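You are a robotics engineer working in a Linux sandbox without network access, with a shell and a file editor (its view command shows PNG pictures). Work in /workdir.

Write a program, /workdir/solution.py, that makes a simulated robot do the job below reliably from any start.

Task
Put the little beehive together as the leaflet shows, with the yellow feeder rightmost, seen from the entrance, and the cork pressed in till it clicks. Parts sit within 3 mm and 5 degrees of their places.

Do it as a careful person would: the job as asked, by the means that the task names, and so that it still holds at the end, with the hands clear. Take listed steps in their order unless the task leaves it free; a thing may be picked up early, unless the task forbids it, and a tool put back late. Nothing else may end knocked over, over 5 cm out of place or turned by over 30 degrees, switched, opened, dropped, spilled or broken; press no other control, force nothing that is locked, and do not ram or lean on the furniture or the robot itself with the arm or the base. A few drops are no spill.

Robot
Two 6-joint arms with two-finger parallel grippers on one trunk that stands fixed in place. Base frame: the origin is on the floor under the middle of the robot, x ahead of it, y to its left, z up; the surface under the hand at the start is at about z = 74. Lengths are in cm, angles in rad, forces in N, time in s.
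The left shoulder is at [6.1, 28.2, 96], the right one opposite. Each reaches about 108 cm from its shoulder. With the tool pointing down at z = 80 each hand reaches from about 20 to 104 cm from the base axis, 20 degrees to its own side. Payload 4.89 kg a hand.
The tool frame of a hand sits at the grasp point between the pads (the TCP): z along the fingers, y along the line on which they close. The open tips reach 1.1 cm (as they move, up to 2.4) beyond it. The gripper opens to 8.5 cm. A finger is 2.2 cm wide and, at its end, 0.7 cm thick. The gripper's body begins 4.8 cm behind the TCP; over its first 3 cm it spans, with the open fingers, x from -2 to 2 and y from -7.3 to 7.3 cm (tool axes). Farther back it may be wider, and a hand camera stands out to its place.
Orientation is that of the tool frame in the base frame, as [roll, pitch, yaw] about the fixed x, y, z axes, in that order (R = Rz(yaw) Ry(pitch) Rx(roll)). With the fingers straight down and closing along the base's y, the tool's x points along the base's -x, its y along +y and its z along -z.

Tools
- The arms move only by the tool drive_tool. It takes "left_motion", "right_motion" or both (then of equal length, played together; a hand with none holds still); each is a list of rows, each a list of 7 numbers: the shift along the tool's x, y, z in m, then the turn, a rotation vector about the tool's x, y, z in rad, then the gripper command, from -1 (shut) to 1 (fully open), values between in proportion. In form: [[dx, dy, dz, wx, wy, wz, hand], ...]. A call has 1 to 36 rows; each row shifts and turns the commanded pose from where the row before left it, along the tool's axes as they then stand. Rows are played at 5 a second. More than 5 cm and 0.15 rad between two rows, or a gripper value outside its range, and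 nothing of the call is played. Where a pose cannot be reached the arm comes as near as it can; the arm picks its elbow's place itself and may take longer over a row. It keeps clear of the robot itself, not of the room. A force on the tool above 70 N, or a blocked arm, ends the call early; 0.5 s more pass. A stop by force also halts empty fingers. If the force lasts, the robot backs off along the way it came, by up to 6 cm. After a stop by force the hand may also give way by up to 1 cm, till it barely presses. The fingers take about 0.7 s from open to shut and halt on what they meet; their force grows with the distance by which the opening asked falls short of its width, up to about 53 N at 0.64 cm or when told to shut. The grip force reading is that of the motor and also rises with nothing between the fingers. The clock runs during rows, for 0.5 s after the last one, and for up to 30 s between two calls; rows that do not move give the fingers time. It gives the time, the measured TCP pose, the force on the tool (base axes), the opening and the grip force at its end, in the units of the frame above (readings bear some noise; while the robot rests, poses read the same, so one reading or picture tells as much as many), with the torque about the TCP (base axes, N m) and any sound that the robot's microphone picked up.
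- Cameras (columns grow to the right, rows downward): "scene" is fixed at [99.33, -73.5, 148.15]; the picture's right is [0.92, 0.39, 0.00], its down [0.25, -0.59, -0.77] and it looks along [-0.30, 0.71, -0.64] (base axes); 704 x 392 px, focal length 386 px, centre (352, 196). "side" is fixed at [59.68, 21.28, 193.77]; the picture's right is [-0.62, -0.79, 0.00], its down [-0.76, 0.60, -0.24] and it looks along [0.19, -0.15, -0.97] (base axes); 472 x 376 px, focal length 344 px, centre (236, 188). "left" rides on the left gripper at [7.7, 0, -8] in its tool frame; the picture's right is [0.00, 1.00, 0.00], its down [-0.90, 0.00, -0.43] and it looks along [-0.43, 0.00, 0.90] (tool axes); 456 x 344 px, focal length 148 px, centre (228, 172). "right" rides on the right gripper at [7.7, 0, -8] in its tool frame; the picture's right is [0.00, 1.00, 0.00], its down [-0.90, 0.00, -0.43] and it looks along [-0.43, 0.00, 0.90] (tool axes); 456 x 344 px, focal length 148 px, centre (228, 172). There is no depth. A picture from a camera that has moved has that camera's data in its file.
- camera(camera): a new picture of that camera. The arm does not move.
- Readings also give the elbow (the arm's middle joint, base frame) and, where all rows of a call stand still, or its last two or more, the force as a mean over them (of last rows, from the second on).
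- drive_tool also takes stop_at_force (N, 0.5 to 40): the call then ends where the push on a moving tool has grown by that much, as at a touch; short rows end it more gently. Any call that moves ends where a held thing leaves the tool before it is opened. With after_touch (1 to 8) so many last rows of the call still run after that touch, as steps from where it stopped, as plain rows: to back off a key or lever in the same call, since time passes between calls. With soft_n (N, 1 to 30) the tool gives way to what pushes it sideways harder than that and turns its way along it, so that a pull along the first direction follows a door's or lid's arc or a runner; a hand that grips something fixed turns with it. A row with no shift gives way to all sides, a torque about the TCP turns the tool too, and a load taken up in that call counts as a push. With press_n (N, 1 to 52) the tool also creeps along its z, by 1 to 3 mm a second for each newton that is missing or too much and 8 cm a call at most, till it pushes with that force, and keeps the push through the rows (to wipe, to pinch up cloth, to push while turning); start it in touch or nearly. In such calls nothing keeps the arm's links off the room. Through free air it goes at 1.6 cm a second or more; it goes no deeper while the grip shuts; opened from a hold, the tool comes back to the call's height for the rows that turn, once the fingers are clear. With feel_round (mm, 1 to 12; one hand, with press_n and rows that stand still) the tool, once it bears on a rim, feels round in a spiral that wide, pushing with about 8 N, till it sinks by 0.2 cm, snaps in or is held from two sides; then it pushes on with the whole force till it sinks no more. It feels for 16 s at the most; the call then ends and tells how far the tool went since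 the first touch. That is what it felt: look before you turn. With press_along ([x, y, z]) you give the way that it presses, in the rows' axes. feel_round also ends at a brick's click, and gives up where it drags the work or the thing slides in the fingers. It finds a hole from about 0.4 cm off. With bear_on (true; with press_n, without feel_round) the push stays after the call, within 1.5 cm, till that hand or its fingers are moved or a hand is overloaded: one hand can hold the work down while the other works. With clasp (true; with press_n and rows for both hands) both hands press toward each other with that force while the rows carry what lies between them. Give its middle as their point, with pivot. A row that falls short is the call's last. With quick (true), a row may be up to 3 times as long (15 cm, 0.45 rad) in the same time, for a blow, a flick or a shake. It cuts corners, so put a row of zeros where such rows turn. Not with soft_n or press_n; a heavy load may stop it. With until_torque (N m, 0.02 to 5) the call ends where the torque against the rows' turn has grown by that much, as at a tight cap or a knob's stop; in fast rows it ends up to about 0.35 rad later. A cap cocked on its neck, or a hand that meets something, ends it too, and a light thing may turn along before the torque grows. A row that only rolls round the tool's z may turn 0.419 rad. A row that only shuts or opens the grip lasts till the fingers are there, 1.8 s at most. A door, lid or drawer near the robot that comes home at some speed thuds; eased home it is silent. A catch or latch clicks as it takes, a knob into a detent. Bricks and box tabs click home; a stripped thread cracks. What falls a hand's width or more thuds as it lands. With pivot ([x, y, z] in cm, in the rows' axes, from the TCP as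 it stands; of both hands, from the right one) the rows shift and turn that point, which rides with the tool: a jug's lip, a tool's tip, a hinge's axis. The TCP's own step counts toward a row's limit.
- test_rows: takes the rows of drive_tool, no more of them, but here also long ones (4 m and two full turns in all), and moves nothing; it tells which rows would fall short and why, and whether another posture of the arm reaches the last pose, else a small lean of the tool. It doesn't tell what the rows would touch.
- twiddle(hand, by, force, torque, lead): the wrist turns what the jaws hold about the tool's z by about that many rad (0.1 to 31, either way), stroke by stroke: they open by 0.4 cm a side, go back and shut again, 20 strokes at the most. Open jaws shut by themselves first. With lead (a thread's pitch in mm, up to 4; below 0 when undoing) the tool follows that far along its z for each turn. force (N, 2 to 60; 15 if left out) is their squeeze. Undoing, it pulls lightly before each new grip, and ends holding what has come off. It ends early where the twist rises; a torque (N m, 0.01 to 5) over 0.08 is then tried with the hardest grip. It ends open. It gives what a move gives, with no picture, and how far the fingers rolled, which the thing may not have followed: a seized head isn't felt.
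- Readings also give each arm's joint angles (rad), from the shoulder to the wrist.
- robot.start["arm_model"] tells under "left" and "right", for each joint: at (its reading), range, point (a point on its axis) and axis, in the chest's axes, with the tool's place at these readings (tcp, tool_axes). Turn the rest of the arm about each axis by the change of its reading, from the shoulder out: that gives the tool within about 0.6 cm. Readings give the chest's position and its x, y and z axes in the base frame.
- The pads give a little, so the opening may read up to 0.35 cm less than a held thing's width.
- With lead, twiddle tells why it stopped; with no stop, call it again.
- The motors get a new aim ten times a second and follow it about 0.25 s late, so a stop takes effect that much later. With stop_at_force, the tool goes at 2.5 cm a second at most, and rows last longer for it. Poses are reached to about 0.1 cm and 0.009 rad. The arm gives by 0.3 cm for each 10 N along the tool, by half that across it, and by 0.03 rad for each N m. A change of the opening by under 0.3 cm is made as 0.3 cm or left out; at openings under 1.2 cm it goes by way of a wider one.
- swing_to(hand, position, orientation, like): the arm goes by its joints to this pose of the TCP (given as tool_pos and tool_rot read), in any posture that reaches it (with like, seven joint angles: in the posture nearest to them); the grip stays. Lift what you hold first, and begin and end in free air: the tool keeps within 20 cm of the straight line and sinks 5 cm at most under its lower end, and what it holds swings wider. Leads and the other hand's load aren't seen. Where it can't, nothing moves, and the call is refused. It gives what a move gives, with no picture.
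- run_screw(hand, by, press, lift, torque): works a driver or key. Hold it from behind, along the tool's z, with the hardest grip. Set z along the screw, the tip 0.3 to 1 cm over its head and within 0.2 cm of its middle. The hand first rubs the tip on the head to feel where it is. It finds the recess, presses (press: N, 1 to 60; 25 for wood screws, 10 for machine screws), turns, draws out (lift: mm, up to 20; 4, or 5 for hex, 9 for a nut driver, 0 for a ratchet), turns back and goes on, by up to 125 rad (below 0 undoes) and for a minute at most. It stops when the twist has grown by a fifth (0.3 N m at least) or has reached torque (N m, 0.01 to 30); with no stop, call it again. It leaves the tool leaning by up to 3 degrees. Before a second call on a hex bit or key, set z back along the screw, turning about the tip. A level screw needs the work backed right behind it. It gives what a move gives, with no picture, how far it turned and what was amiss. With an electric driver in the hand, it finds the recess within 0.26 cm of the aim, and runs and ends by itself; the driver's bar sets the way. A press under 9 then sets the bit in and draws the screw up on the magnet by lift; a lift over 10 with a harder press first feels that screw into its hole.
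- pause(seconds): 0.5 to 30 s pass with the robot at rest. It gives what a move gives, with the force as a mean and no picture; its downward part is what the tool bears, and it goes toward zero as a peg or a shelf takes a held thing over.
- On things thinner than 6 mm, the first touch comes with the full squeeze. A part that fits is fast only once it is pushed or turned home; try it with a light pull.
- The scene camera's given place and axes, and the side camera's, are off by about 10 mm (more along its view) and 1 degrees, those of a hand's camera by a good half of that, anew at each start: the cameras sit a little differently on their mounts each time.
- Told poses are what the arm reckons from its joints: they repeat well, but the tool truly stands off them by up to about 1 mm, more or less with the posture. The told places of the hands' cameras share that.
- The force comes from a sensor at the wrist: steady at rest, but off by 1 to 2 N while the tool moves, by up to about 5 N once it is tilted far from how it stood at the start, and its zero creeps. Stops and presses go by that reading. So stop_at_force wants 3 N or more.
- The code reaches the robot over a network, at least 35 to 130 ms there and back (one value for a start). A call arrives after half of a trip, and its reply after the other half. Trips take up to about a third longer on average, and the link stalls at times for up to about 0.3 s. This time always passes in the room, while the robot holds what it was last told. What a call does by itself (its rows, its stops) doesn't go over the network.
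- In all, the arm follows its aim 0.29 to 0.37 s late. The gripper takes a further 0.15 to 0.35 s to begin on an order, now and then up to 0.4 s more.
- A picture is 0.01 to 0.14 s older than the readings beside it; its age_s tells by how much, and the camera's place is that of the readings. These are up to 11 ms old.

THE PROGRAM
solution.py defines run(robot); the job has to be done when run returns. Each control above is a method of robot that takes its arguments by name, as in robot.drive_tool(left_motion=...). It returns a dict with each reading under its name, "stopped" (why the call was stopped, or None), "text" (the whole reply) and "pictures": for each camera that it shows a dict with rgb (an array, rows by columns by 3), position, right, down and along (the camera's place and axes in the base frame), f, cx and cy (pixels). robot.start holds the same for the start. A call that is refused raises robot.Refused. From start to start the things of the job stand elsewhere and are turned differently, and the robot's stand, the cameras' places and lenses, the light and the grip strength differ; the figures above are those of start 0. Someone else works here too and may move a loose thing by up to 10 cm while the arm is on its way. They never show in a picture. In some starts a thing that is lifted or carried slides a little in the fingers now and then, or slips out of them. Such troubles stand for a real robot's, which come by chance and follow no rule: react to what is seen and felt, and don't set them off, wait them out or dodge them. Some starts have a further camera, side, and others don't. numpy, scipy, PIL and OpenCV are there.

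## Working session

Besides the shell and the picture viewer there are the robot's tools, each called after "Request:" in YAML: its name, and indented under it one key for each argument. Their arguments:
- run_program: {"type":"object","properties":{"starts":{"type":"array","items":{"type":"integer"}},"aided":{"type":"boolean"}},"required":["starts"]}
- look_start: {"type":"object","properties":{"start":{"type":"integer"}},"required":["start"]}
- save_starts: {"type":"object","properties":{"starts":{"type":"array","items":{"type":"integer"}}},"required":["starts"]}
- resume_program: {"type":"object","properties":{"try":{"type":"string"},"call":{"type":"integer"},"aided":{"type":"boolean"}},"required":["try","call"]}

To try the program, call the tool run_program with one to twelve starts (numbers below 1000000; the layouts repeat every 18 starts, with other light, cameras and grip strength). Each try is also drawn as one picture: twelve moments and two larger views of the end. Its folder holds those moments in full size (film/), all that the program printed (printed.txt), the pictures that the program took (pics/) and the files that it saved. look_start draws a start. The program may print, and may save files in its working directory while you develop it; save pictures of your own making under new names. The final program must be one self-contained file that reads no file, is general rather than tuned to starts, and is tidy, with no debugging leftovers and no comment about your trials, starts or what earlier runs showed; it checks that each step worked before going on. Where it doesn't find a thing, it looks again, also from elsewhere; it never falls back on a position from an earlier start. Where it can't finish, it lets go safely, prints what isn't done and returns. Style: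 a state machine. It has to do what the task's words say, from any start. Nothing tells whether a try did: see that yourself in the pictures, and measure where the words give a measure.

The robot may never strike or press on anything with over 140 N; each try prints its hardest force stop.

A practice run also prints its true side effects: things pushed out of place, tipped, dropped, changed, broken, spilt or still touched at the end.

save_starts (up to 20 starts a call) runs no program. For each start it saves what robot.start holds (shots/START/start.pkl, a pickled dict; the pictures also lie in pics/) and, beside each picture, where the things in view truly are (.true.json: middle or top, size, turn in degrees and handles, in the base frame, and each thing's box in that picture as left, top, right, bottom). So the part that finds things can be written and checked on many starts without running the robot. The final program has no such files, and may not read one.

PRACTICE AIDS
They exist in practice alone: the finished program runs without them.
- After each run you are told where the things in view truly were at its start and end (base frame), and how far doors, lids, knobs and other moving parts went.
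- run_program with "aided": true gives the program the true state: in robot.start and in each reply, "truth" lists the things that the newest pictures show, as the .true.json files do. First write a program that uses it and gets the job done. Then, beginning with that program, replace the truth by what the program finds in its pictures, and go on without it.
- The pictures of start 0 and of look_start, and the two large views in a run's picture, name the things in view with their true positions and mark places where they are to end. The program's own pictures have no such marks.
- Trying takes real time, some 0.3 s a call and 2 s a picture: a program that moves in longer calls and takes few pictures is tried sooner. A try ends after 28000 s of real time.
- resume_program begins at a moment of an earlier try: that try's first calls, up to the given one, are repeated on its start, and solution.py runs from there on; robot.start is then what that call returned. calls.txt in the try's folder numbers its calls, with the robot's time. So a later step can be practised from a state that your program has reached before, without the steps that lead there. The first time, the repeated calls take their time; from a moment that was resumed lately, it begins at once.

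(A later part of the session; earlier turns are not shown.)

```bash
cd /workdir && cat src/d_view.py src/c_gripper.py dev/debug.py
```

```text
# ------------------------------------------------------------------------------------- pictures

class View:
    """A picture with its camera's pose and the pixels that the gripper doesn't cover."""

    def __init__(self, picture, pose, clear=None):
        self.image = cv2.GaussianBlur(np.asarray(picture["rgb"], np.float32), (0, 0), 0.6)
        self.pose = pose
        self.focal = picture["f"]
        self.centre = np.array([picture["cx"], picture["cy"]]) - 0.5
        self.clear = np.ones(self.image.shape[:2], np.uint8) if clear is None else clear
        self.carrying = []      # the (model, pose) of what the hand held

    @property
    def eye(self):
        return self.pose[:3, 3]

    def project(self, points):
        local = (points - self.eye) @ self.pose[:3, :3]
        return np.where(local[..., 2:] > 0.5, self.focal * local[..., :2] / np.maximum(local[..., 2:], 0.5)
                        + self.centre, -1e4)

    def rays(self, pixels):
        flat = (pixels - self.centre) / self.focal
        return unit(np.c_[flat, np.ones(len(flat))]) @ self.pose[:3, :3].T

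    def sees(self, pixels):
        rows, columns = self.clear.shape
        u, v = np.moveaxis(np.rint(pixels).astype(int), -1, 0)
        inside = (u >= 2) & (u < columns - 2) & (v >= 2) & (v < rows - 2)
        return inside & (self.clear[np.clip(v, 0, rows - 1), np.clip(u, 0, columns - 1)] > 0)

    def colours(self, pixels):
        """The colours at a two-dimensional array of pixels."""
        return cv2.remap(self.image, pixels.astype(np.float32), None, cv2.INTER_CUBIC, borderMode=cv2.BORDER_REPLICATE)


def camera_pose(picture):
    return pose_of(picture["position"], [picture["right"], picture["down"], picture["along"]])


def clear_of_gripper(picture, mount, opening):
    """The mask of the pixels that the hand's own gripper leaves free."""
    view = View(picture, mount)
    covered = np.zeros_like(view.clear)
    for solid in finger_solids(opening) + PALM:
        pixels = view.project(solid)
        pixels = pixels[pixels[:, 0] > -1e4].astype(np.int32)
        cv2.fillConvexPoly(covered, cv2.convexHull(pixels), 1)
    return 1 - cv2.dilate(covered, cv2.getStructuringElement(cv2.MORPH_ELLIPSE, (7, 7)))


def weighted_chroma(change):
    """A change of log colour, with its hue part stressed: shadows alter that part least."""
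    return 2.0 * change - change.mean(axis=-1, keepdims=True)


@dataclasses.dataclass
class Marks:
    """Points on a model's visible edges, and where the picture has fitting edges across them."""
    view: View
    points: np.ndarray      # in the fitted frame
    pixels: np.ndarray
    normals: np.ndarray
    weights: np.ndarray
    contrast: np.ndarray    # the expected change of colour along the normal; zero where unknown
    offsets: np.ndarray = None
    strengths: np.ndarray = None

    def search(self, reach):
        """Finds up to four edges within so many pixels of each mark."""
        steps = np.arange(-reach - 1.5, reach + 1.6, 0.5)
        line = self.pixels[:, None] + steps[:, None] * self.normals[:, None]
        along = (self.normals @ [[0, 1], [-1, 0]])[:, None]
        colours = sum(self.view.colours(line + side * along) for side in (-1, 0, 1)) / 3
        level = colours[:, np.abs(steps) <= 4].mean(axis=1, keepdims=True)
        level = 0.6 * level + 0.4 * level.mean(axis=2, keepdims=True) + 8
        change = weighted_chroma((colours[:, 3:] - colours[:, :-3]) / level)
        known = self.contrast.any(axis=1)[:, None]
        score = np.where(known, np.einsum("nsc,nc->ns", change, self.contrast), np.linalg.norm(change, axis=2))
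        before, here, after = score[:, :-2], score[:, 1:-1], score[:, 2:]
        peak = (here > before) & (here >= after) & (here > 0.03) & self.view.sees(line[:, 2:-3])
        offsets = steps[2:-3] + 0.25 + 0.25 * (after - before) / np.maximum(2 * here - before - after, 1e-6)
        strengths = np.where(peak, here ** 2 / (here ** 2 + 0.11 ** 2), 0)
        best = np.argsort(-strengths, axis=1)[:, :4]
        self.offsets = np.take_along_axis(np.where(peak, offsets, 0), best, axis=1)
        self.strengths = np.take_along_axis(strengths, best, axis=1)
        return self

    def moves(self, pose):
        """How far each mark lies along its normal when the model is at this pose."""
        return ((self.view.project(carried(pose, self.points)) - self.pixels) * self.normals).sum(axis=1)

    def slopes(self, pose):
        """The change of moves with small shifts and turns in the model's own axes."""
        base = self.moves(pose)
        return np.stack([(self.moves(pose @ nudge(1e-3 * axis)) - base) / 1e-3 for axis in np.eye(6)], axis=1)


def nudge(six):
    return shift(*six[:3]) @ turn(*six[3:])


def edge_marks(view, group, pose, others):
    """Marks the edges that a group of (model, place) pairs ought to show at this pose among the others."""
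    things = [(model, pose @ place) for model, place in group] + others + view.carrying
    own = np.vstack([carried(place, model.points) for model, place in group])
    directions = np.vstack([model.directions @ (pose @ place)[:3, :3].T for model, place in group])
    points = carried(pose, own)
    pixels = view.project(points)
    kept = np.flatnonzero(view.sees(pixels))
    sight = points[kept] - view.eye
    kept = kept[cast(things, view.eye, unit(sight))[0] > np.linalg.norm(sight, axis=1) - 0.03]
    pixels = pixels[kept]
    run = (view.project(points[kept] + 0.01 * directions[kept]) - pixels) * 30
    normals = unit(run) @ [[0, 1], [-1, 0]]
    beside = pixels + np.array([-1.7, -0.45, 0.45, 1.7])[:, None, None] * normals
    _, paint, facing, _ = cast(things, view.eye, view.rays(beside.reshape(-1, 2)))
    paint, facing = paint.reshape(4, -1), facing.reshape(4, -1, 3)
    shade = np.log(COLOURS[paint] * (0.55 + 0.45 * np.maximum(facing[..., 2:], 0)))
    contrast = weighted_chroma(shade[2] - shade[1])
    size = np.linalg.norm(contrast, axis=1)
    unknown = (paint[1:3] == PAINT["unknown"]).any(axis=0)
    alone = (np.abs(shade[0] - shade[1]).max(axis=1) < 0.15) & (np.abs(shade[3] - shade[2]).max(axis=1) < 0.15)
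    weights = (np.minimum(np.linalg.norm(run, axis=1), 4) * np.where(alone, 1, 0.35)
               * np.where(unknown, 0.6, np.clip(2 * size - 0.4, 0, 1)))
    good = weights > 0.1
    return Marks(view, own[kept][good], pixels[good], normals[good], weights[good],
                 (unit(contrast) * ~unknown[:, None])[good])


@dataclasses.dataclass
class Fit:
    pose: np.ndarray
    match: float = 0.0      # the share of the expected edges that the pictures show
    length: float = 0.0     # pixels of edge that were expected
    spread: np.ndarray = dataclasses.field(default_factory=lambda: np.full(6, np.inf))


def agreement(offsets, strengths, moves, width):
    return strengths * np.exp(-0.5 * ((offsets - moves[..., None]) / width) ** 2)


def balanced(weights, slopes):
    """Shares in which the short edges that fix one way across the table count as much as the long ones."""
    grip = weights[:, None] * np.abs(slopes[:, :2])
    shares = (grip / (grip.sum(axis=0) + 0.1 * grip.sum())).sum(axis=1) + 1e-9
    return shares / shares.sum()


def best_jump(marks, pose, leeway, reach):
    """The nudge within the leeway that lays most marks on edges, by a narrowing random search."""
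    slopes = np.vstack([m.slopes(pose) for m in marks])
    offsets, strengths, weights = (np.concatenate([getattr(m, name) for m in marks])
                                   for name in ("offsets", "strengths", "weights"))
    chance = np.random.default_rng(0)
    some = chance.choice(len(weights), 200, p=balanced(weights, slopes))
    steps = np.arange(-reach - 2, reach + 2.1, 0.25)
    span = np.minimum(leeway, reach / (np.sqrt((slopes[some] ** 2).mean(axis=0)) + 1e-6))
    best = np.zeros((1, 6))
    for count, share in ((2500, 1), (1200, 0.3), (800, 0.1)):
        table = agreement(offsets[some], strengths[some], steps[:, None], 0.8 + share * reach / 8).max(axis=2)
        tries = np.vstack([best, best[chance.integers(len(best), size=count)]
                           + share * span * chance.uniform(-1, 1, (count, 6))])
        rows = np.clip(np.rint((tries @ slopes[some].T - steps[0]) * 4).astype(int), 0, len(steps) - 1)
        score = table[rows, np.arange(len(some))].mean(axis=1) - 0.01 * ((tries / (leeway + 1e-9)) ** 2).sum(axis=1)
        best = tries[np.argsort(-score)[:12]]
    return best[0]


def settle(marks, pose, prior, leeway):
    """Robust least squares of the marks on their edges, held toward the prior pose."""
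    offsets, strengths, weights = (np.concatenate([getattr(m, name) for m in marks])
                                   for name in ("offsets", "strengths", "weights"))
    slopes = np.vstack([m.slopes(pose) for m in marks])
    stiffness = np.diag(1 / (leeway + 1e-5) ** 2)
    for width in (1.3, 1.0, 0.8, 0.6, 0.6, 0.6):
        moves = np.concatenate([m.moves(pose) for m in marks])
        agree = agreement(offsets, strengths, moves, width)
        misses = offsets[np.arange(len(moves)), agree.argmax(axis=1)] - moves
        trust = weights * agree.max(axis=1) / 2
        away = inverse(prior) @ pose
        normal = slopes.T @ (trust[:, None] * slopes) + stiffness
        pull = slopes.T @ (trust * misses) - stiffness @ np.r_[away[:3, 3], rotation_vector(away)]
        pose = pose @ nudge(np.linalg.solve(normal, pull))
    match = balanced(weights, slopes) @ agreement(offsets, strengths, moves, 0.9).max(axis=1)
    return Fit(pose, match, weights.sum(), np.sqrt(np.diag(np.linalg.inv(normal))))


def align(mark, guess, leeway, reaches):
    """Lays the marks that mark(pose) gives on the pictures' edges, searching ever fewer pixels round them."""
    leeway = np.array(leeway, float)
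    result = Fit(guess)
    for reach in reaches:
        marks = [m.search(reach) for m in mark(result.pose) if len(m.points)]
        if sum(len(m.points) for m in marks) < 8:
            return Fit(guess)
        jump = best_jump(marks, result.pose, leeway, reach) if reach > 3 else np.zeros(6)
        result = settle(marks, result.pose @ nudge(jump), guess, leeway)
    return result


def fit(views, group, guess, others, leeway, reaches=(8, 3)):
    """Fits the group's pose to the views.  leeway: three shifts and three turns, in the group's axes."""
    return align(lambda pose: [edge_marks(view, group, pose, others) for view in views], guess, leeway, reaches)


def mount_error(pictures):
    """How a hand's camera sits off its told place, from the outline of the open gripper in its pictures."""
    view = View(dict(pictures[0], rgb=np.mean([picture["rgb"] for picture in pictures], axis=0)), np.eye(4))
    lines = carried(inverse(CAMERA_MOUNT), np.vstack([FINGER_OUTLINE, FINGER_OUTLINE[:, ::-1] * [1, -1, 1]]))
    runs = np.repeat(lines[:, 1] - lines[:, 0], 8, axis=0)
    points = np.repeat(lines[:, 0], 8, axis=0) + runs * np.tile(np.arange(0.5, 8) / 8, len(lines))[:, None]

    def mark(pose):
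        pixels = view.project(carried(pose, points))
        normals = unit(view.project(carried(pose, points + 0.01 * runs)) - pixels) @ [[0, 1], [-1, 0]]
        return [Marks(view, points, pixels, normals, np.full(len(points), 4.0), unit(np.ones_like(points)))]

    found = align(mark, np.eye(4), (1.3, 1.3, 1.6, 0.02, 0.02, 0.02), (36, 14, 5, 2, 2))
    return inverse(found.pose), found.match

# -------------------------------------------------------------------------------------- gripper

FULL_OPENING = 8.5
CAMERA_MOUNT = shift(7.7, 0, -8.0) @ turn(y=-0.4456) @ turn(z=np.pi / 2)


def tip_length(opening):
    """How far the finger tips reach beyond the TCP; the fingers swing on a parallelogram."""
    return np.sqrt(5.715 ** 2 - (opening / 2 - 0.49) ** 2) - 3.23


def link(a, b, radius, half_width):
    """A flat bar with rounded ends between two (y, z) points."""
    rim = radius * np.array([[np.cos(k * np.pi / 4), np.sin(k * np.pi / 4)] for k in range(8)])
    outline = np.vstack([rim + a, rim + b])
    return prism(outline[ConvexHull(outline).vertices], 0, -half_width, half_width)


def finger_solids(opening):
    """The solids of both fingers and their links, in the tool frame."""
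    y, z = opening / 2, tip_length(opening)
    inner, outer = np.array([y + 0.78, z - 4.46]), np.array([y + 2.57, z - 5.11])
    swing = np.arctan2(3.76, 4.3) - np.arctan2(y - 0.49, z + 3.23)
    knuckle = np.array([3.06, -8.31]) + 3.18 * np.array([np.cos(swing - 0.13), np.sin(swing - 0.13)])
    one = [prism([(y, z), (y + 0.7, z), (y + 0.75, z - 3.75), (y, z - 3.75)], 0, -1.1, 1.1),
           prism([(y + 0.7, z - 0.55), (y + 1.32, z - 1.6), (y + 1.34, z - 3.75), (y + 0.7, z - 3.75)], 0, -0.75, 0.75),
           link(inner, outer, 0.6, 1.35), link(outer, knuckle, 0.6, 1.35),
           link(inner, (1.27, -7.66), 0.65, 1.95), link(knuckle, (3.06, -8.31), 0.6, 1.0)]
    return [solid for part in one for solid in mirrored(part, y=True)]


PALM = [box(-1.9, 1.9, -2.0, 2.0, -8.0, -4.8), lathe((3.0, -7.0), (3.75, -8.5), (3.75, -15.0), sides=12)]
FITTINGS = [box(-5.3, -3.5, -1.5, 1.5, -12.0, -8.3), carried(CAMERA_MOUNT, box(-1.9, 1.9, -1.9, 1.9, -2.8, 0.6)),
            box(3.5, 8.0, -0.6, 0.6, -12.5, -10.0)]
FINGER_OUTLINE = np.array([  # straight stretches of the open gripper's outline on one side, as its camera sees it
    [(-1.013, -4.241, -2.593), (-1.047, -4.260, 0.424)], [(-0.707, -4.266, 0.940), (0.627, -4.240, 0.897)],
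    [(0.736, -5.566, -0.521), (0.729, -5.585, -2.323)], [(1.231, -7.379, -4.156), (1.231, -7.230, -5.346)],
    [(0.718, -6.153, -3.268), (0.723, -6.649, -3.453)], [(1.043, -0.813, -4.984), (1.053, -1.401, -4.988)],
    [(1.040, -0.123, -5.161), (1.040, -0.627, -5.025)], [(0.764, -1.686, -5.114), (0.765, -1.975, -5.251)],
    [(0.799, -2.038, -5.313), (0.744, -2.274, -5.485)], [(1.760, -3.851, -5.793), (1.776, -3.373, -6.350)]])


@functools.cache
def gripper(opening):
    return Model(black=finger_solids(opening) + PALM + FITTINGS)


# ================= DEBUG
import pickle as _pk, time as _tm
np.set_printoptions(precision=2, suppress=True, linewidth=200)
_B = []; _LOG = []; _TRUTH = [None]; _N = [0]; _T0 = _tm.time(); _F = []
_NAMES = {'hive floor':FLOOR,'entrance block':BLOCK,'deep hive box':DEEP_BOX,'deep frame':DEEP_FRAME,'frame feeder':FEEDER,'queen excluder':EXCLUDER,'shallow hive box':SHALLOW_BOX,'shallow frame':SHALLOW_FRAME,'inner cover':COVER,'cork bung':CORK,'hive roof':ROOF}
def _say(*a):
    if not _F: _F.append(open('trace.txt', 'w'))
    print(*a, file=_F[0], flush=True)
def _six(T): return np.r_[T[:3, 3], np.degrees(rotation_vector(T))]
def _err(kind, pose):
    c = carried(pose, kind.model.middle)
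    T = [t for t in _TRUTH[0] or [] if _NAMES.get(t['name']) is kind]
    if not T: return ''
    t = min(T, key=lambda t: np.linalg.norm(t['centre'] - c))
    return f"err {c - t['centre']} yaw {np.degrees(wrapped(yaw_of(pose) - np.radians(t['yaw']), np.pi)):.1f} tilt {np.degrees(tilt_of(pose)):.1f}/{t['tilt']}"
class _Spy:
    def __init__(s, robot): s.r = robot; s.start = robot.start; s.Refused = robot.Refused
    def __getattr__(s, name):
        def call(**kw):
            r = getattr(s.r, name)(**kw); _N[0] += 1
            if name == 'camera': _TRUTH[0] = r.get('truth'); return r
            for h in HANDS:
                if h + '_motion' in kw:
                    extra = [l for l in r['text'].split('\n') if not l.startswith(('left_', 'right_', 'chest', 'time_s', 'left joints', 'right joints', 'truth'))]
                    extra = [l.replace('the force on the tool changed by as much as was asked; the commanded pose now lies on the row\'s line, as far along as the tool got', 'TOUCH') for l in extra]
                    _say(f"    #{_N[0]} t{r['time_s']:.0f} {h[0]} rows {len(kw[h + '_motion'])}", {k: v for k, v in kw.items() if 'motion' not in k} or '', r[h + '_tool_pos'], 'w', r[h + '_width'], 'F', r[h + '_wrist_force'], 'T', r[h + '_torque'], *extra)
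            return r
        return call
_fit = fit
def fit(views, group, guess, others, leeway, reaches=(8, 3)):
    f = _fit(views, group, guess, others, leeway, reaches)
    if reaches != (8, 3):
        _say(f"      fit #{_N[0]} n{len(views)} match {f.match:.2f} len {f.length:.0f} moved {_six(inverse(guess) @ f.pose)} spread {f.spread[:3]}")
        names = {id(k.model): k.name for k in INVENTORY}; names[id(TABLE[0])] = 'table'
        pack = lambda L: [(names[id(m)], p) for m, p in L]
        _LOG.append(dict(n=_N[0], views=[(v.n, v.pose, v.opening, v.hand, v.mount, pack(v.carrying)) for v in views], group=pack(group), guess=guess, others=pack(others), leeway=leeway, reaches=reaches, pose=f.pose, match=f.match, truth=_TRUTH[0]))
    return f
_view_of = Hand.view_of
def _vo(self, picture, opening):
    v = _view_of(self, picture, opening); v.n, v.opening, v.hand, v.mount = _N[0], opening, self.name, self.mount_error; return v
Hand.view_of = _vo
def _wrap(name, after=None):
    f = getattr(Builder, name)
    def g(self, *a):
        if after is None: _say(f"{name.upper()} #{_N[0]} real {_tm.time() - _T0:.0f}")
        try: r = f(self, *a)
        except Exception as e:
            if after is None: _say('  TROUBLE', repr(e)); print(f'#{_N[0]}', name, 'TROUBLE', repr(e)[:150])
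            raise
        if after: after(self, r, *a)
        elif name == 'choose' and r is State.APPROACH:
            p = self.plan; _say(f"== {p.thing.kind.name} at {_six(p.thing.pose)} {HANDS[p.side]} lean {np.degrees(tilt_of(p.grasp @ turn(y=np.pi))):.0f} cant {np.degrees(apart(p.grasp, p.taking)[1]):.0f} {p.pinch} open {p.opening}/{p.release} cost {p.cost:.1f} -> {'hive' if p.place is not None else 'table'} {_six(p.goal)} attempt {self.attempts}")
        elif name == 'check' and self.plan.place is not None:
            _say('  CHECK', self.plan.thing.kind.name, getattr(self, 'off', ''), 'OK' if self.plan.thing.place is not None else 'BAD', _err(self.plan.thing.kind, self.plan.thing.pose))
        elif name == 'survey':
            for t in self.scene.things: _say('  ', t.kind.name, _six(t.pose))
        _pk.dump(_LOG, open('fits.pkl', 'wb')) if name in ('check', 'finish', 'recover') else None
        return r
    setattr(Builder, name, g)
for _s in State:
    if _s is not State.DONE: _wrap(_s.name.lower())
_wrap('locate', lambda s, r, t, v: _say('      locate', t.kind.name, r, _err(t.kind, t.pose)))
_wrap('look_holding', lambda s, r: _say('      hold', _six(s.hand.hold @ s.plan.grasp), _err(s.hand.held.kind, s.hand.held.pose)))
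_wrap('locate_hive', lambda s, r, v: _say('      hive', _six(s.scene.floor.pose), [_err(t.kind, t.pose) for t in sorted(s.scene.hive, key=lambda t: t.points[:, 2].max())][-1]))
_wrap('lower', lambda s, r, *a: _say(f'      lower {a} -> {r:.2f}'))
def run(robot):
    Builder(_Spy(robot)).run()
    print('calls', _N[0], 'real', round(_tm.time() - _T0))
```

```bash
cd /workdir && cat src/h_plan.py src/g_arm.py
```

```text
# ------------------------------------------------------------------------------------- planning

LEANS = np.radians(np.arange(-50, 51, 10))
CANTS = np.radians([0, -11, 11, -22, 22])
STAGING_COST = 2.5      # of setting a part down on the way, in the measure of the arms' strain
MOVING_COST = 10.0      # of building elsewhere than where the floor stands
EASY_BUILD = 30.0       # the cost of a whole hive up to which no better site is sought


@functools.cache
def grasps(kind):
    """All ways to take a part of this kind: the pinches, the tool's poses in the part's frame, and drawbacks."""
    ways = list(itertools.product(kind.pinches, (-np.pi / 2, np.pi / 2), LEANS))
    poses = [tool_down(pinch.x, pinch.y, pinch.bottom + 1.1 * abs(np.sin(lean)), pinch.heading + side, lean)
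             @ shift(z=-tip_length(pinch.width)) for pinch, side, lean in ways]
    return ([pinch for pinch, _, _ in ways], np.array(poses),
            np.array([pinch.drawback + (lean / 0.45) ** 2 for pinch, _, lean in ways]))


@dataclasses.dataclass
class Plan:
    """How one hand takes a thing to its goal."""
    thing: Thing
    side: int               # which hand
    number: int             # of the grasp
    taking: np.ndarray      # the tool's pose in the thing's frame as the fingers shut
    goal: np.ndarray
    opening: float          # when going down to take it
    release: float          # when letting go
    cost: float
    place: np.ndarray = None    # of the goal in the floor's frame, where it lies in the hive

    @property
    def pinch(self):
        return grasps(self.thing.kind)[0][self.number]

    @property
    def grasp(self):
        return grasps(self.thing.kind)[1][self.number]


def raised(poses, height):
    return shift(z=height) @ poses


def alike_poses(kind, pose):
    return [pose @ turn(z=angle) for angle in np.arange(kind.symmetry) * 2 * np.pi / kind.symmetry]


def entry_height(kind):
    """From how far above its place in the hive the part is lowered."""
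    return kind.model.high[2] + LUG_DEPTH + 1.2 if kind in RACK_OF else {BLOCK: 3.5, CORK: 3.5}.get(kind, 2.2)


def finger_room(pinch, tool, own, solids):
    """The widest of the pinch's openings that has room at this pose, and what its tightness costs."""
    best = None, np.inf
    for rank, opening in enumerate(pinch.openings):
        hand = gripper(opening), tool
        gap = min(clearance(hand, solid) for solid in solids if solid is not TABLE)
        if min(gap, clearance(hand, own), clearance(hand, TABLE)) > 0.05:
            best = min(best, (opening, 0.2 * rank + 2.5 * max(0.7 - gap, 0)), key=lambda each: each[1])
            if gap > 0.7:
                break
    return best


def cheapest(plans):
    return min(filter(None, plans), key=lambda plan: plan.cost, default=None)


class Planner:
    """Chooses hands, grasps and places."""

    def __init__(self, arms, scene):
        self.arms, self.scene = arms, scene
        self.failed = []        # (thing, number of the grasp) of attempts that went wrong

    def reach_costs(self, kind, poses, lift, solids=()):
        """For each hand, each of the part's poses and each grasp: the arm's strain there and when lifted."""
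        tools = np.array(poses)[:, None] @ grasps(kind)[1]
        return np.array([np.maximum(arm.strain(tools, solids), arm.strain(raised(tools, lift))) for arm in self.arms])

    def takings(self, thing, solids=()):
        """For each hand and grasp: the cost, and the tool's pose in the thing's frame.

        A narrow part that stands on the table may be taken with the fingers canted; it tips as they shut.
        """
        pinches, places, drawbacks = grasps(thing.kind)
        narrow = min(thing.kind.model.high[:2]) < 1 and thing.pose[2, 3] < TABLE_HEIGHT + 0.5
        cants = CANTS if narrow else CANTS[:1]
        middles = np.array([upright(pinch.x, pinch.y, pinch.bottom + 0.7, pinch.heading) for pinch in pinches])
        ways = np.array([middles @ turn(y=cant) @ np.linalg.inv(middles) @ places for cant in cants])
        costs = np.array([np.maximum(arm.strain(thing.pose @ ways, solids), arm.strain(raised(thing.pose @ ways, 2)))
                          for arm in self.arms]) + 5 * np.abs(cants)[:, None] + drawbacks
        for number in (number for failed, number in self.failed if failed is thing):
            costs[..., [pinch == pinches[number] for pinch in pinches]] += 0.4
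            costs[..., number] += 1
        return costs.min(axis=1, keepdims=True), ways[costs.argmin(axis=1), np.arange(len(places))]

    def placing_costs(self, kind, goal):
        return self.reach_costs(kind, alike_poses(kind, goal), entry_height(kind)).min(axis=1, keepdims=True)

    def access(self, thing, solids):
        """The least that it costs to take the thing among these solids."""
        costs, ways = self.takings(thing, solids)
        best = np.inf
        for side, _, number in zip(*np.unravel_index(np.argsort(costs, axis=None)[:80], costs.shape)):
            if costs[side, 0, number] < best:
                room = finger_room(grasps(thing.kind)[0][number], thing.pose @ ways[side, number], thing.solid, solids)
                best = min(best, costs[side, 0, number] + room[1])
        return best

    def transfer(self, thing, goals, lift, goal_costs=0.0):
        """The least awkward way to bring the thing to one of the goals, lowering it by lift; None if there is none."""
        kind, solids, skyline = thing.kind, self.scene.solids(thing), Skyline(self.scene.without(thing))
        pinches, places, _ = grasps(kind)
        costs, ways = self.takings(thing, solids)
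        costs = costs + self.reach_costs(kind, goals, lift, solids) + np.reshape(goal_costs, (-1, 1))
        for arm, cost in zip(self.arms, costs):
            cost += 0.1 * np.abs(arm.postures(np.array(goals)[:, None] @ places)[1] - arm.postures(thing.pose @ places)[1])
        room = functools.cache(lambda side, n: finger_room(pinches[n], thing.pose @ ways[side, n], thing.solid, solids))
        best, tried = None, np.zeros(len(pinches))
        for side, choice, number in zip(*np.unravel_index(np.argsort(costs, axis=None), costs.shape)):
            cost, goal, bound = costs[side, choice, number], goals[choice], best.cost - 0.2 if best else np.inf
            if cost >= bound or tried.sum() > 150:
                break
            opening, tightness = room(side, number)
            if cost + tightness >= bound or tried[number] > 5:
                continue
            tried[number] += 1
            start, end = thing.pose @ ways[side, number], goal @ places[number]
            release, end_tightness = finger_room(pinches[number], end, (kind.model, goal), solids)
            cost += tightness + 0.3 * end_tightness
            body = body_points(opening, (kind.model, inverse(places[number])))
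            if cost < bound and route(self.arms[side], skyline, body, start, end):
                best = Plan(thing, side, number, ways[side, number], goal, opening, release, cost)
        return best

    def free_spots(self, thing, margin, added=(), ignored=()):
        """Poses on the table at which the thing would stand clear of the others by the margin."""
        free = Skyline([*self.scene.without(thing, *ignored), *added]).tops <= TABLE_HEIGHT
        room = cv2.distanceTransform(np.uint8(free), cv2.DIST_L2, 5) * self.scene.surface
        middles = np.argwhere(room[::2, ::2] > margin) * 2 + Skyline.CORNER
        model, spots = thing.kind.model, []
        footprint = np.array(list(itertools.product(*np.linspace(model.low[:2], model.high[:2], 9).T)))
        for yaw in np.arange(0, 2 * np.pi - 0.01, 2 * np.pi if thing.kind is CORK else np.pi / 12):
            fits = room[Skyline.cells(middles[:, None] + footprint @ turn(z=yaw)[:2, :2].T)].min(axis=1) > margin
            spots += [upright(x, y, TABLE_HEIGHT, yaw) for x, y in middles[fits]]
        return spots

    def staging(self, thing, site):
        """A plan that sets the thing down where it can be taken anew, beside the finished hive."""
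        kind, hive = thing.kind, [(FLOOR.model, site)] + [(each.model, site @ place) for each, place in STEPS]
        onward = grasps(kind)[2] + self.placing_costs(kind, site @ dict(STEPS)[kind])
        for margin in (4.5, 2.5, 1.5):
            spots = self.free_spots(thing, margin, [Thing(FLOOR, site)])
            spots = [spots[index] for index in np.random.default_rng(0).permutation(len(spots))[:150]]
            if spots:
                costs = (onward + self.reach_costs(kind, spots, 4, hive)).min(axis=(0, 2))
                plan = self.transfer(thing, spots, 3, costs + STAGING_COST)
                if plan:
                    return plan
        return None

    def floor_move(self, site):
        """The next move that brings the floor to the site: small parts that are in the way go first."""
        for thing in self.scene.all(BLOCK, CORK):
            if clearance((FLOOR.model, site), thing.solid) < 1:
                return self.staging(thing, site)
        return self.transfer(self.scene.floor, [site], 3)

    def rescue(self, step):
        """A plan that fetches a part from behind the hive before this step's tier bars the way to it."""
        site, kinds = self.scene.floor.pose, [kind for kind, _ in STEPS]
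        built = [(kind.model, site @ place) for kind, place in STEPS]
        for thing in self.scene.without(*self.scene.hive):
            if thing.kind in kinds[step + 1:] and apart(thing.pose, site)[0] < 35:
                turn_of = len(kinds) - 1 - kinds[::-1].index(thing.kind)
                now = self.access(thing, self.scene.solids(thing))
                soon = self.access(thing, self.scene.solids(thing) + [built[step]])
                later = self.access(thing, self.scene.solids(thing, *self.scene.all(*kinds[:turn_of])) + built[:turn_of])
                if soon > now + 1 and later > now + STAGING_COST and (plan := self.staging(thing, site)):
                    return plan
        return None

    def next_move(self, site):
        """The next plan on the way to a hive at this site; None if there is none."""
        floor = self.scene.floor
        if floor.place is None:
            return self.floor_move(site)
        step = len(self.scene.hive) - 1
        kind, place = STEPS[step]
        if kind in (DEEP_BOX, SHALLOW_BOX) and (plan := self.rescue(step)):
            return plan
        things = self.scene.loose(kind)
        plan = cheapest(self.transfer(thing, alike_poses(kind, floor.pose @ place), entry_height(kind)) for thing in things)
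        if plan:
            plan.place = inverse(floor.pose) @ plan.goal
        if not plan or plan.cost > STAGING_COST + 1.5:
            plan = cheapest([plan] + [self.staging(thing, floor.pose) for thing in things])
        return plan

    def rehearse(self, site):
        """What it would cost to build the whole hive at this site; steps that can't be done count dearly."""
        scene, total = self.scene.copy(), 0.0
        planner = Planner(self.arms, scene)
        for _ in range(len(STEPS) + 8):
            if scene.floor.place is None and same_place(FLOOR, scene.floor.pose, site, 1.5):
                scene.floor.place = np.eye(4)
            plan = planner.next_move(site) if len(scene.hive) <= len(STEPS) else None
            if plan is None:
                break
            plan.thing.pose, plan.thing.place, total = plan.goal, plan.place, total + plan.cost + plan.cost ** 2 / 5
        return total + 100 * (len(STEPS) + 1 - len(scene.hive))

    def site_strain(self, site):
        """About how awkward it is for the arms to put the parts together at this site."""
        return sum((self.placing_costs(kind, site @ place) + grasps(kind)[2]).min(axis=(1, 2)).clip(0, 4).mean()
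                   * INVENTORY[kind] for kind, place in dict(STEPS).items())

    def site(self):
        """Where to build: where the floor stands, unless the arms work much more easily elsewhere."""
        floor, small = self.scene.floor, self.scene.all(BLOCK, CORK)
        options = [(self.rehearse(floor.pose), floor.pose)]
        if options[0][0] > EASY_BUILD:
            spots = self.free_spots(floor, 1.9, ignored=small)
            spots = sorted(spots, key=lambda spot: np.hypot(*spot[:2, 3] * [1, 2]) + 10 * abs(spot[0, 0]))[:300:2]
            in_the_way = [sum(clearance((FLOOR.model, spot), thing.solid) < 1 for thing in small) for spot in spots]
            costs = [self.site_strain(spot) + STAGING_COST * count for spot, count in zip(spots, in_the_way)]
            for index in np.argsort(costs):
                if len(options) < 6 and not any(same_place(FLOOR, spots[index], site, 3) for _, site in options):
                    options.append((self.rehearse(spots[index]) + MOVING_COST, spots[index]))
        return min(options, key=lambda each: each[0])[1]


# ------------------------------------------------------------------------------- arms and routes

LEAST_SLACK = 0.4       # of the arm's full stretch that stays unused
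MOST_ROLL = 2.93        # of the last joint
LINK_RADIUS = 5.5


class Arm:
    """Works out how one arm stands for poses of its tool."""

    def __init__(self, start, hand):
        told = start["arm_model"][hand]
        chest = pose_of(start["chest position"], start["chest axes"])
        tool = chest @ pose_of(told["tcp"], told["tool_axes"])
        axes = np.array(told["axis"]) @ chest[:3, :3].T
        self.base, shoulder, _, elbow, forearm_end, knuckle, flange = carried(chest, np.array(told["point"]))
        wrist = knuckle + axes[5] * ((flange - knuckle) @ axes[5])
        across = axes[1] * np.sign(np.cross(wrist - self.base, axes[1])[2])
        self.wrist = carried(inverse(tool), wrist)
        self.offset, self.forearm_offset = across @ (wrist - self.base), across @ (forearm_end - self.base)
        self.upper_arm = np.linalg.norm(np.cross(across, elbow - shoulder))
        self.forearm = np.linalg.norm(np.cross(across, forearm_end - elbow))
        link = unit(np.cross(across, tool[:3, 2]))
        self.link = link @ (knuckle - wrist)
        self.roll_sign = np.sign(axes[6] @ tool[:3, 2])
        self.roll_zero = told["at"][6] + self.roll_sign * np.arctan2(link @ tool[:3, 1], link @ tool[:3, 0])

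    def postures(self, poses):
        """For an array of poses: the unused stretch, the last joint's angle and points along the links."""
        wrist = poses[..., :3, :3] @ self.wrist + poses[..., :3, 3]
        x, y, _ = np.moveaxis(wrist - self.base, -1, 0)
        heading = np.arctan2(y, x) - np.arcsin(np.clip(self.offset / np.hypot(x, y), -1, 1))
        ahead = np.stack([np.cos(heading), np.sin(heading), 0 * heading], axis=-1)
        across = np.cross(UP, ahead)
        link = unit(np.cross(across, poses[..., :3, 2]))
        roll = wrapped(self.roll_zero - self.roll_sign * np.arctan2((link * poses[..., :3, 1]).sum(axis=-1),
                                                                    (link * poses[..., :3, 0]).sum(axis=-1)))
        knuckle = wrist + self.link * link
        out, rise = ((knuckle - self.base) * ahead).sum(axis=-1), knuckle[..., 2] - self.base[2]
        span = np.hypot(out, rise)
        lift = np.arctan2(rise, out) + np.arccos(np.clip(
            (self.upper_arm ** 2 + span ** 2 - self.forearm ** 2) / (2 * self.upper_arm * span), -1, 1))[...]
        elbow = self.base + self.forearm_offset * across + self.upper_arm * (
            np.cos(lift)[..., None] * ahead + np.sin(lift)[..., None] * UP)
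        end = knuckle + (self.forearm_offset - self.offset) * across
        links = [wrist + 5 * poses[..., :3, 2], wrist, knuckle, (knuckle + end) / 2]
        links += [end + share * (elbow - end) for share in (0, 0.2, 0.4)]
        return self.upper_arm + self.forearm - span, roll, np.stack(links, axis=-2)

    def strain(self, poses, solids=()):
        """How awkward the poses are for the arm; infinite where it can't take them among the solids."""
        slack, roll, links = self.postures(poses)
        for model, pose in solids:
            if pose[2, 3] + model.high[2] + LINK_RADIUS > links[..., 2].min():
                outside = np.abs(carried(inverse(pose), links) - model.middle) - (model.high - model.middle)
                slack = slack * (np.linalg.norm(np.maximum(outside, 0), axis=-1).min(axis=-1) > LINK_RADIUS)
        inward = -(poses[..., :2, 2] * unit(poses[..., :2, 3] - self.base[:2])).sum(axis=-1)
        cost = (np.maximum(4 - slack, 0) / 2 + np.maximum(1.2 - slack, 0) * 2
                + np.maximum(np.abs(roll) - 2.6, 0) * 2 + np.maximum(inward, 0) * 3)
        return np.where((slack > LEAST_SLACK) & (np.abs(roll) < MOST_ROLL) & (inward < 0.55), cost, np.inf)


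class Skyline:
    """How high things stand over each square centimetre, for moving above them."""
    CORNER, SIZE = np.array([0, -120]), (160, 240)

    def __init__(self, things):
        self.tops = np.full(self.SIZE, TABLE_HEIGHT, np.float32)
        for thing in things:
            self.tops = np.maximum(self.tops, self.covered(thing.points) * np.float32(thing.points[:, 2].max()))
        self.near, self.wide = (cv2.dilate(self.tops, cv2.getStructuringElement(cv2.MORPH_ELLIPSE, (size, size)))
                                for size in (5, 11))

    @classmethod
    def cells(cls, points):
        cells = np.clip(np.rint(points[..., :2] - cls.CORNER).astype(np.int32), 0, np.int32(cls.SIZE) - 1)
        return cells[..., 0], cells[..., 1]

    @classmethod
    def covered(cls, points):
        """The cells under the points' convex hull."""
        outline = cv2.convexHull(np.stack(cls.cells(points)[::-1], axis=1))
        return cv2.fillConvexPoly(np.zeros(cls.SIZE, np.uint8), outline, 1)

    def lacking(self, arm, body, poses):
        """How much each pose must rise for the body's points (in the tool frame) and the arm to pass freely."""
        points = np.einsum("nij,pj->npi", poses[:, :3, :3], body) + poses[:, None, :3, 3]
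        lack = []
        for tops, places, margin in ((self.near, points, 2.0), (self.wide, arm.postures(poses)[2], LINK_RADIUS + 1)):
            lack.append((tops[self.cells(places)] + margin - places[..., 2]).max(axis=1))
        return np.maximum(np.maximum(*lack), 0)


def arch(heights):
    """The lowest line without a dip that nowhere lies under these heights."""
    count = len(heights)
    line = np.array(heights)
    for a, b in itertools.combinations(range(count), 2):
        line[a:b + 1] = np.maximum(line[a:b + 1], np.linspace(heights[a], heights[b], b - a + 1))
    return line


def route(arm, skyline, body, start, goal):
    """Poses from above the start to above the goal, over all that stands between; None if there is no way."""
    shares = np.linspace(0, 1, 21)
    swing = yaw_of(goal @ inverse(start))
    for pull, swing in itertools.product((0, 12, 24), (swing, swing - np.copysign(2 * np.pi, swing))):
        unswung = turn(z=-swing) @ goal
        poses = np.array([turn(z=share * swing) @ blend(start, unswung, share)
                          for share in (np.clip((shares - 0.15) / 0.7, 0, 1) if pull else shares)])
        poses[:, :3, 3] = start[:3, 3] + np.outer(shares, goal[:3, 3] - start[:3, 3])
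        pulled = pull * np.minimum(4 * np.minimum(shares, 1 - shares), 1)
        poses[:, :2, 3] -= pulled[:, None] * unit(poses[:, :2, 3] - arm.base[:2])
        lack = skyline.lacking(arm, body, poses)
        lack[1:-1] = np.max([lack[:-2], lack[1:-1], lack[2:]], axis=0) if apart(start, goal)[0] > 25 else lack[1:-1]
        poses[:, 2, 3] = arch(poses[:, 2, 3] + lack)
        slack, roll, _ = arm.postures(poses)
        if slack.min() > LEAST_SLACK / 2 and np.abs(np.unwrap(roll)).max() < MOST_ROLL + 0.08:
            return list(poses)
    return None


def body_points(opening, held=None):
    """Points all over the gripper and over the (model, place) that it holds, in the tool frame."""
    points = gripper(round(opening, 1)).points[::5]
    return points if held is None else np.vstack([points, carried(held[1], held[0].points[::2])])
```

```bash
cd /workdir && cat src/f_search.py src/b_solids.py
```

```text
# --------------------------------------------------------------------------------------- search

CELL = 0.4
WORK_AREA = (52.0, 118.0, -72.0, 78.0)


def likeness(colours, paint, shade=1.0):
    """From 0 to 1: how well colours fit a paint on a face that gets this share of the light from above."""
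    own = np.float32(COLOURS[paint] * shade)
    unclipped = np.maximum(own * (colours / own).max(axis=-1, keepdims=True), colours)
    seen, own = np.log(np.where(colours > 245, unclipped, np.maximum(colours, 0)) + 15), np.log(own + 15)
    level = (seen - own).mean(axis=-1)
    tint = own - own.mean(axis=-1, keepdims=True)
    off = seen - own - level[..., None]
    depth, paler = np.linalg.norm(tint, axis=-1), (off * unit(tint)).sum(axis=-1)
    misfit = ((level / 0.42) ** 2 + (paler / (0.1 + 0.2 * depth)) ** 2
              + ((off ** 2).sum(axis=-1) - paler ** 2) / (0.09 + 0.06 * depth) ** 2)
    return 1 / (1 + misfit / 4) ** 2


@functools.lru_cache(maxsize=48)
def painted(view, paint):
    """For each pixel: its likeness to the paint times its weight, and the weight; steep rays count most."""
    pixels = np.indices(view.clear.shape[::-1]).T.reshape(-1, 2)
    weight = view.clear * np.maximum(-view.rays(pixels)[:, 2], 0).reshape(view.clear.shape) ** 3
    return np.float32(np.dstack([weight * likeness(view.image, paint), weight]))


def paint_map(views, paint, height, area):
    """For each cell of a level plane: how much the views show the paint there, and how much they show another."""
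    x0, x1, y0, y1 = area
    total = 0
    for view in views:
        lens = np.c_[np.diag([view.focal, view.focal, 1])[:, :2], np.r_[view.centre, 1]]
        plane = np.c_[[0, CELL, 0], [CELL, 0, 0], np.array([x0, y0, height]) - view.eye]
        total = total + cv2.warpPerspective(painted(view, paint), lens @ view.pose[:3, :3].T @ plane,
                                            (round((y1 - y0) / CELL), round((x1 - x0) / CELL)),
                                            flags=cv2.INTER_LINEAR | cv2.WARP_INVERSE_MAP)
    return total[..., 0] / (total[..., 1] + 0.01), (total[..., 1] - total[..., 0]) / (total[..., 1] + 0.01)


def top_pattern(model, rest):
    """The resting model from above, in layers: paint, height, points on the layer and points just round it."""
    span = np.arange(-model.radius - 1.5, model.radius + 1.5, 0.2)
    middle = carried(rest, model.middle)
    grid = np.dstack(np.meshgrid(span + middle[0], span + middle[1], indexing="ij"))
    eye = middle + [0.03, 0.03, 400]
    rays = unit(np.c_[grid.reshape(-1, 2), np.full(len(span) ** 2, middle[2])] - eye)
    depth, paint, _, _ = cast([(model, rest)], eye, rays)
    paint, height = paint.reshape(grid.shape[:2]), (eye[2] + rays[:, 2] * depth).reshape(grid.shape[:2])
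    step = np.floor(np.minimum(height.max() - height, 99) / 0.7)
    layers = []
    for each, level in sorted(set(zip(paint[height > -1], step[height > -1]))):
        inside = (paint == each) & (step == level)
        gap = cv2.distanceTransform(np.uint8(~inside), cv2.DIST_L2, 3) * 0.2
        outside = (gap > 0.3) & (gap < 0.9) & ((paint != each) | (step > level + 4))
        if outside.sum() > 8 and inside.sum() > 12:
            layers.append((each, np.median(height[inside]), grid[inside], grid[outside]))
    return layers


def likely_poses(views, kind, look, rest, area, count):
    """Scores and poses on the table, best first, at which the look's pattern from above shows in the views."""
    layers, chance = top_pattern(look, rest), np.random.default_rng(0)
    margin = int(np.linalg.norm(np.vstack([layer[3] for layer in layers]), axis=1).max() / CELL) + 2
    wide = np.array(area) + np.array([-1, 1, -1, 1]) * margin * CELL
    probes = []
    for paint, height, inside, outside in layers:
        maps = paint_map(views, paint, TABLE_HEIGHT + height, wide)
        share = round(80 * len(outside) / sum(len(layer[3]) for layer in layers) + 0.2)
        for seen, points in zip(maps, (inside, outside)):
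            probes += [(seen, point) for point in chance.choice(points, share)]
    rows, columns = np.array(probes[0][0].shape) - 2 * margin
    period = 2 * np.pi / (kind.symmetry if tilt_of(rest) < 0.1 else 1)
    yaws = np.linspace(0, period, int(period * look.radius / 0.7) + 1, endpoint=False)
    scores = np.zeros((len(yaws), rows, columns), np.float32)
    for score, yaw in zip(scores, yaws):
        corners = np.rint(np.array([point for _, point in probes]) @ turn(z=yaw)[:2, :2].T / CELL).astype(int) + margin
        for (seen, _), (row, column) in zip(probes, corners):
            score += seen[row:row + rows, column:column + columns]
    found = []
    for _ in range(count):
        best, row, column = np.unravel_index(scores.argmax(), scores.shape)
        pose = upright(area[0] + row * CELL, area[2] + column * CELL, TABLE_HEIGHT, yaws[best]) @ rest
        found.append((scores[best, row, column] / len(probes), look, pose))
        alike = np.abs(wrapped(yaws - yaws[best], period)) < 0.6
        scores[alike, max(row - 6, 0):row + 7, max(column - 6, 0):column + 7] = -np.inf
    return found


def paint_match(views, model, pose, others):
    """How well the colours fit, over the pixels in which the model should show among the other things."""
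    inner = carried(pose, np.random.default_rng(0).uniform(model.low, model.high, (250, 3)))
    fits = [np.zeros(1)]
    for view in views:
        pixels = view.project(inner)
        pixels = pixels[view.sees(pixels)]
        _, paint, normal, met = cast([(model, pose)] + others, view.eye, view.rays(pixels))
        own = met == 0
        if own.any():
            shade = 0.55 + 0.45 * np.maximum(normal[own, 2:], 0)
            fits.append(likeness(view.colours(pixels[None, own])[0], paint[own], shade))
    return np.concatenate(fits).mean()


def best_views(views, model, pose, count=3):
    """The views that show most of the model."""
    points = carried(pose, model.points[::7])
    return sorted(views, key=lambda view: -view.sees(view.project(points)).mean() ** 2
                  * (view.eye[2] - pose[2, 3]) / np.linalg.norm(view.eye - pose[:3, 3]) ** 2)[:count]


def clearance(a, b, far=1.5):
    """The gap between two (model, pose) pairs, at most far; below zero where they overlap."""
    gap = far
    if np.linalg.norm(carried(a[1], a[0].middle) - carried(b[1], b[0].middle)) < a[0].radius + b[0].radius + far:
        for (model, pose), (other, other_pose) in ((a, b), (b, a)):
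            points = carried(inverse(other_pose) @ pose, model.points)
            points = points[((points > other.low - far) & (points < other.high + far)).all(axis=1)]
            if len(points):
                gap = min(gap, other.distance(points).min())
    return gap


# ---------------------------------------------------------------------------------------- scene

@dataclasses.dataclass(eq=False)
class Thing:
    kind: Kind
    pose: np.ndarray
    place: np.ndarray = None    # in the floor's frame, once it is part of the hive

    @property
    def solid(self):
        return self.kind.model, self.pose

    @property
    def points(self):
        return carried(self.pose, self.kind.model.points)


def overlaps(kind, pose, solids):
    snug = RACK_OF[kind].model if kind in RACK_OF else None
    return any(clearance((kind.model, pose), solid) < (-0.7 if solid[0] is snug else -0.4) for solid in solids)


def crowds(kind, pose, solids):
    """Whether the part's middle would be where something else stands; only frames may be in a rack."""
    middle = carried(pose, kind.model.middle)
    for model, place in solids:
        outside = np.abs(carried(inverse(place), middle) - model.middle) - (model.high - model.middle)
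        holder = model is TABLE[0] or kind in RACK_OF and model is RACK_OF[kind].model
        if not holder and outside[:2].max() < 0.5:
            return True
    return False


def same_place(kind, a, b, near):
    turned = wrapped(yaw_of(inverse(a) @ b), 2 * np.pi / kind.symmetry)
    return np.linalg.norm(a[:3, 3] - b[:3, 3]) < near and abs(turned) < 0.4 and tilt_of(inverse(a) @ b) < 0.4


class Scene:
    """What is known to stand on the table."""

    def __init__(self):
        self.things = []
        self.surface = None     # the cells of a skyline that are known to be table top

    def without(self, *left_out):
        return [thing for thing in self.things if thing not in left_out]

    def all(self, *kinds):
        return [thing for thing in self.things if thing.kind in kinds]

    @property
    def floor(self):
        return self.all(FLOOR)[0]

    @property
    def hive(self):
        return [thing for thing in self.things if thing.place is not None]

    def loose(self, kind):
        return [thing for thing in self.all(kind) if thing.place is None]

    def copy(self):
        scene = Scene()
        scene.things, scene.surface = [dataclasses.replace(thing) for thing in self.things], self.surface
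        return scene

    def solids(self, *left_out):
        return [thing.solid for thing in self.without(*left_out)] + [TABLE]

    def rack_slots(self, kind):
        return [rack.pose @ shift(x, 0, 1.6) for rack in self.all(RACK_OF.get(kind)) for x in RACK_PITCH * SLOTS]

    def sightings(self, views, kind, area, count, others):
        """Scores and poses, best first, at which the views show a part of this kind among the other solids."""
        likely = [each for look in kind.looks for level in kind.levels
                  for each in likely_poses(views, kind, look, shift(z=level), area, 25)]
        guesses = [(kind.model, pose) for pose in self.rack_slots(kind)]
        wanted = len(guesses) + 2 * count + 3 * len(kind.looks) + 2 * len(kind.levels)
        for _, look, pose in sorted(likely, key=lambda each: -each[0]):
            if (len(guesses) < wanted and not any(look is seen and same_place(kind, pose, at, 2) for seen, at in guesses)
                    and not crowds(kind, pose, others)):
                guesses.append((look, pose))
        leeway = (0.8, 0.8, 0.8, 0.08, 0.04, 0.1) if len(kind.levels) > 1 else (0.8, 0.8, 0.3, 0.01, 0.01, 0.1)
        found = []
        for look, guess in guesses:
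            near = best_views(views, look, guess)
            result = fit(near, [(look, np.eye(4))], guess, others, leeway)
            if result.match > 0.35 and not overlaps(kind, result.pose, others):
                found.append((result.match + 0.7 * paint_match(near, look, result.pose, others), result.pose))
        return sorted(found, key=lambda each: -each[0])

    def discover(self, views, kind, count, least_score):
        """Adds things of this kind until there are so many, as far as the views show them."""
        known = None
        while known != len(self.all(kind)) < count:
            known = len(self.all(kind))
            for score, pose in self.sightings(views, kind, WORK_AREA, count - known, self.solids()):
                twins = [twin.solid for twin in self.all(kind)]
                if (score > least_score and len(twins) < count
                        and not crowds(kind, pose, twins) and not overlaps(kind, pose, twins)):
                    self.things.append(Thing(kind, pose))

# --------------------------------------------------------------------------------------- solids

PAINTS = {  # red, green and blue of a face that looks up
    "unknown": (100, 100, 100), "green": (97, 117, 93), "pine": (238, 205, 145), "cedar": (212, 150, 88),
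    "blue": (120, 162, 190), "white": (225, 221, 203), "mint": (135, 158, 122), "slate": (173, 173, 167),
    "red": (222, 98, 80), "yellow": (245, 228, 95), "ochre": (215, 172, 35), "honey": (250, 205, 90), "brood": (122, 72, 20),
    "wire": (101, 103, 91), "black": (45, 42, 38)}
PAINT = {name: number for number, name in enumerate(PAINTS)}
COLOURS = np.array(list(PAINTS.values()), float)


def box(x0, x1, y0, y1, z0, z1):
    return np.array(list(itertools.product((x0, x1), (y0, y1), (z0, z1))), float)


def prism(outline, axis, low, high):
    """An outline in the two other axes, drawn out along this axis."""
    return np.vstack([np.insert(np.array(outline, float), axis, end, axis=1) for end in (low, high)])


def ring(half_x, half_y, outline):
    """Four mitred walls round a rectangle; the outline is in (distance outward, height)."""
    out, z = np.array(outline, float).T
    corner = {(sx, sy): np.c_[sx * (half_x + out), sy * (half_y + out), z] for sx in (-1, 1) for sy in (-1, 1)}
    return [np.vstack([corner[a], corner[b]]) for a, b in
            (((-1, -1), (1, -1)), ((-1, 1), (1, 1)), ((-1, -1), (-1, 1)), ((1, -1), (1, 1)))]


def lathe(*circles, sides=20):
    angles = np.arange(sides) * 2 * np.pi / sides
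    return np.vstack([np.c_[r * np.cos(angles), r * np.sin(angles), np.full(sides, z)] for r, z in circles])


def mirrored(solid, x=False, y=False):
    return [solid * [sx, sy, 1] for sx in ((1, -1) if x else (1,)) for sy in ((1, -1) if y else (1,))]


class Model:
    """A rigid shape made of painted convex solids, with points along its edges."""

    def __init__(self, **solids_by_paint):
        painted = [(PAINT[paint], solid) for paint, solids in solids_by_paint.items() for solid in solids]
        self.paints = np.array([paint for paint, _ in painted])
        faces, points, directions = [], [], []
        for _, solid in painted:
            planes = ConvexHull(solid).equations
            planes = planes[np.unique(planes.round(4) + 0.0, axis=0, return_index=True)[1]]
            faces.append(planes)
            on_face = np.abs(solid @ planes[:, :3].T + planes[:, 3]) < 1e-3
            for a, b in itertools.combinations(range(len(solid)), 2):
                if (on_face[a] & on_face[b]).sum() >= 2:
                    count = int(np.linalg.norm(solid[b] - solid[a]) / 0.3) + 1
                    points.append(solid[a] + np.outer((np.arange(count) + 0.5) / count, solid[b] - solid[a]))
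                    directions.append(np.tile(unit(solid[b] - solid[a]), (count, 1)))
        self.planes = np.tile(np.float32([0, 0, 0, -1e3]), (len(faces), max(map(len, faces)), 1))
        for row, planes in zip(self.planes, faces):
            row[:len(planes)] = planes
        points, directions = np.vstack(points), np.vstack(directions)
        self.low, self.high = points.min(axis=0), points.max(axis=0)
        self.middle = (self.low + self.high) / 2
        self.radius = np.linalg.norm(self.high - self.middle)
        once = np.unique(points.round(2) + 0.0, axis=0, return_index=True)[1]
        once = once[self._is_edge(points[once], directions[once])]
        self.points, self.directions = points[once], directions[once]

    def _is_edge(self, points, directions):
        """False for seams that are buried or lie in a flat face of one paint."""
        u = unit(np.cross(directions, [0.31, 0.53, 0.79]))
        v = np.cross(directions, u)
        around = []
        for angle in np.arange(16) * np.pi / 8:
            gaps = self._gaps(points + 0.02 * (np.cos(angle) * u + np.sin(angle) * v))
            around.append(np.where(gaps.min(axis=1) < 1e-4, self.paints[gaps.argmin(axis=1)], -1))
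        around = np.array(around)
        filled = (around >= 0).sum(axis=0)
        one_paint = ((around == around.max(axis=0)) | (around < 0)).all(axis=0)
        return (filled < 16) & ~((filled == 8) & one_paint)

    def _gaps(self, points):
        return (np.einsum("nk,spk->nsp", points.astype(np.float32), self.planes[..., :3], optimize=True)
                + self.planes[..., 3]).max(axis=2)

    def distance(self, points):
        """About how far the points lie outside the shape; below zero inside."""
        return self._gaps(points).min(axis=1)

    def cast(self, origin, rays):
        """For each unit ray: how far it goes, and the paint and normal of the face that it meets."""
        solids, faces = self.planes.shape[:2]
        normals = self.planes[..., :3].reshape(-1, 3)
        slope = (normals @ rays.T.astype(np.float32)).reshape(solids, faces, -1)
        slope[np.abs(slope) < 1e-9] = 1e-9
        reach = -(self.planes @ np.r_[origin, 1].astype(np.float32))[..., None] / slope
        entering = np.where(slope < 0, reach, -np.inf)
        enter = entering.max(axis=1)
        enter[(enter > np.where(slope > 0, reach, np.inf).min(axis=1)) | (enter < 0)] = np.inf
        solid, each = enter.argmin(axis=0), np.arange(len(rays))
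        face = entering[solid, :, each].argmax(axis=1)
        return enter[solid, each], self.paints[solid], self.planes[solid, face, :3]


def cast(things, origin, rays):
    """Follows unit rays among (model, pose) pairs: depth, paint, normal and the number of the thing met."""
    depth, paint = np.full(len(rays), np.inf), np.zeros(len(rays), int)
    normal, met = np.tile(UP, (len(rays), 1)), np.full(len(rays), -1)
    for number, (model, pose) in enumerate(things):
        start, local = (origin - pose[:3, 3]) @ pose[:3, :3], rays @ pose[:3, :3]
        ends = (np.array([model.low - 0.05, model.high + 0.05]) - start)[:, None] / (local + 1e-12)
        enter, leave = ends.min(axis=0).max(axis=1), ends.max(axis=0).min(axis=1)
        near = np.flatnonzero((enter < leave) & (leave > 0) & (enter < depth))
        if len(near):
            reach, paints, normals = model.cast(start, local[near])
            nearer = reach < depth[near]
            near = near[nearer]
            depth[near], paint[near], met[near] = reach[nearer], paints[nearer], number
            normal[near] = normals[nearer] @ pose[:3, :3].T
    return depth, paint, normal, met
```

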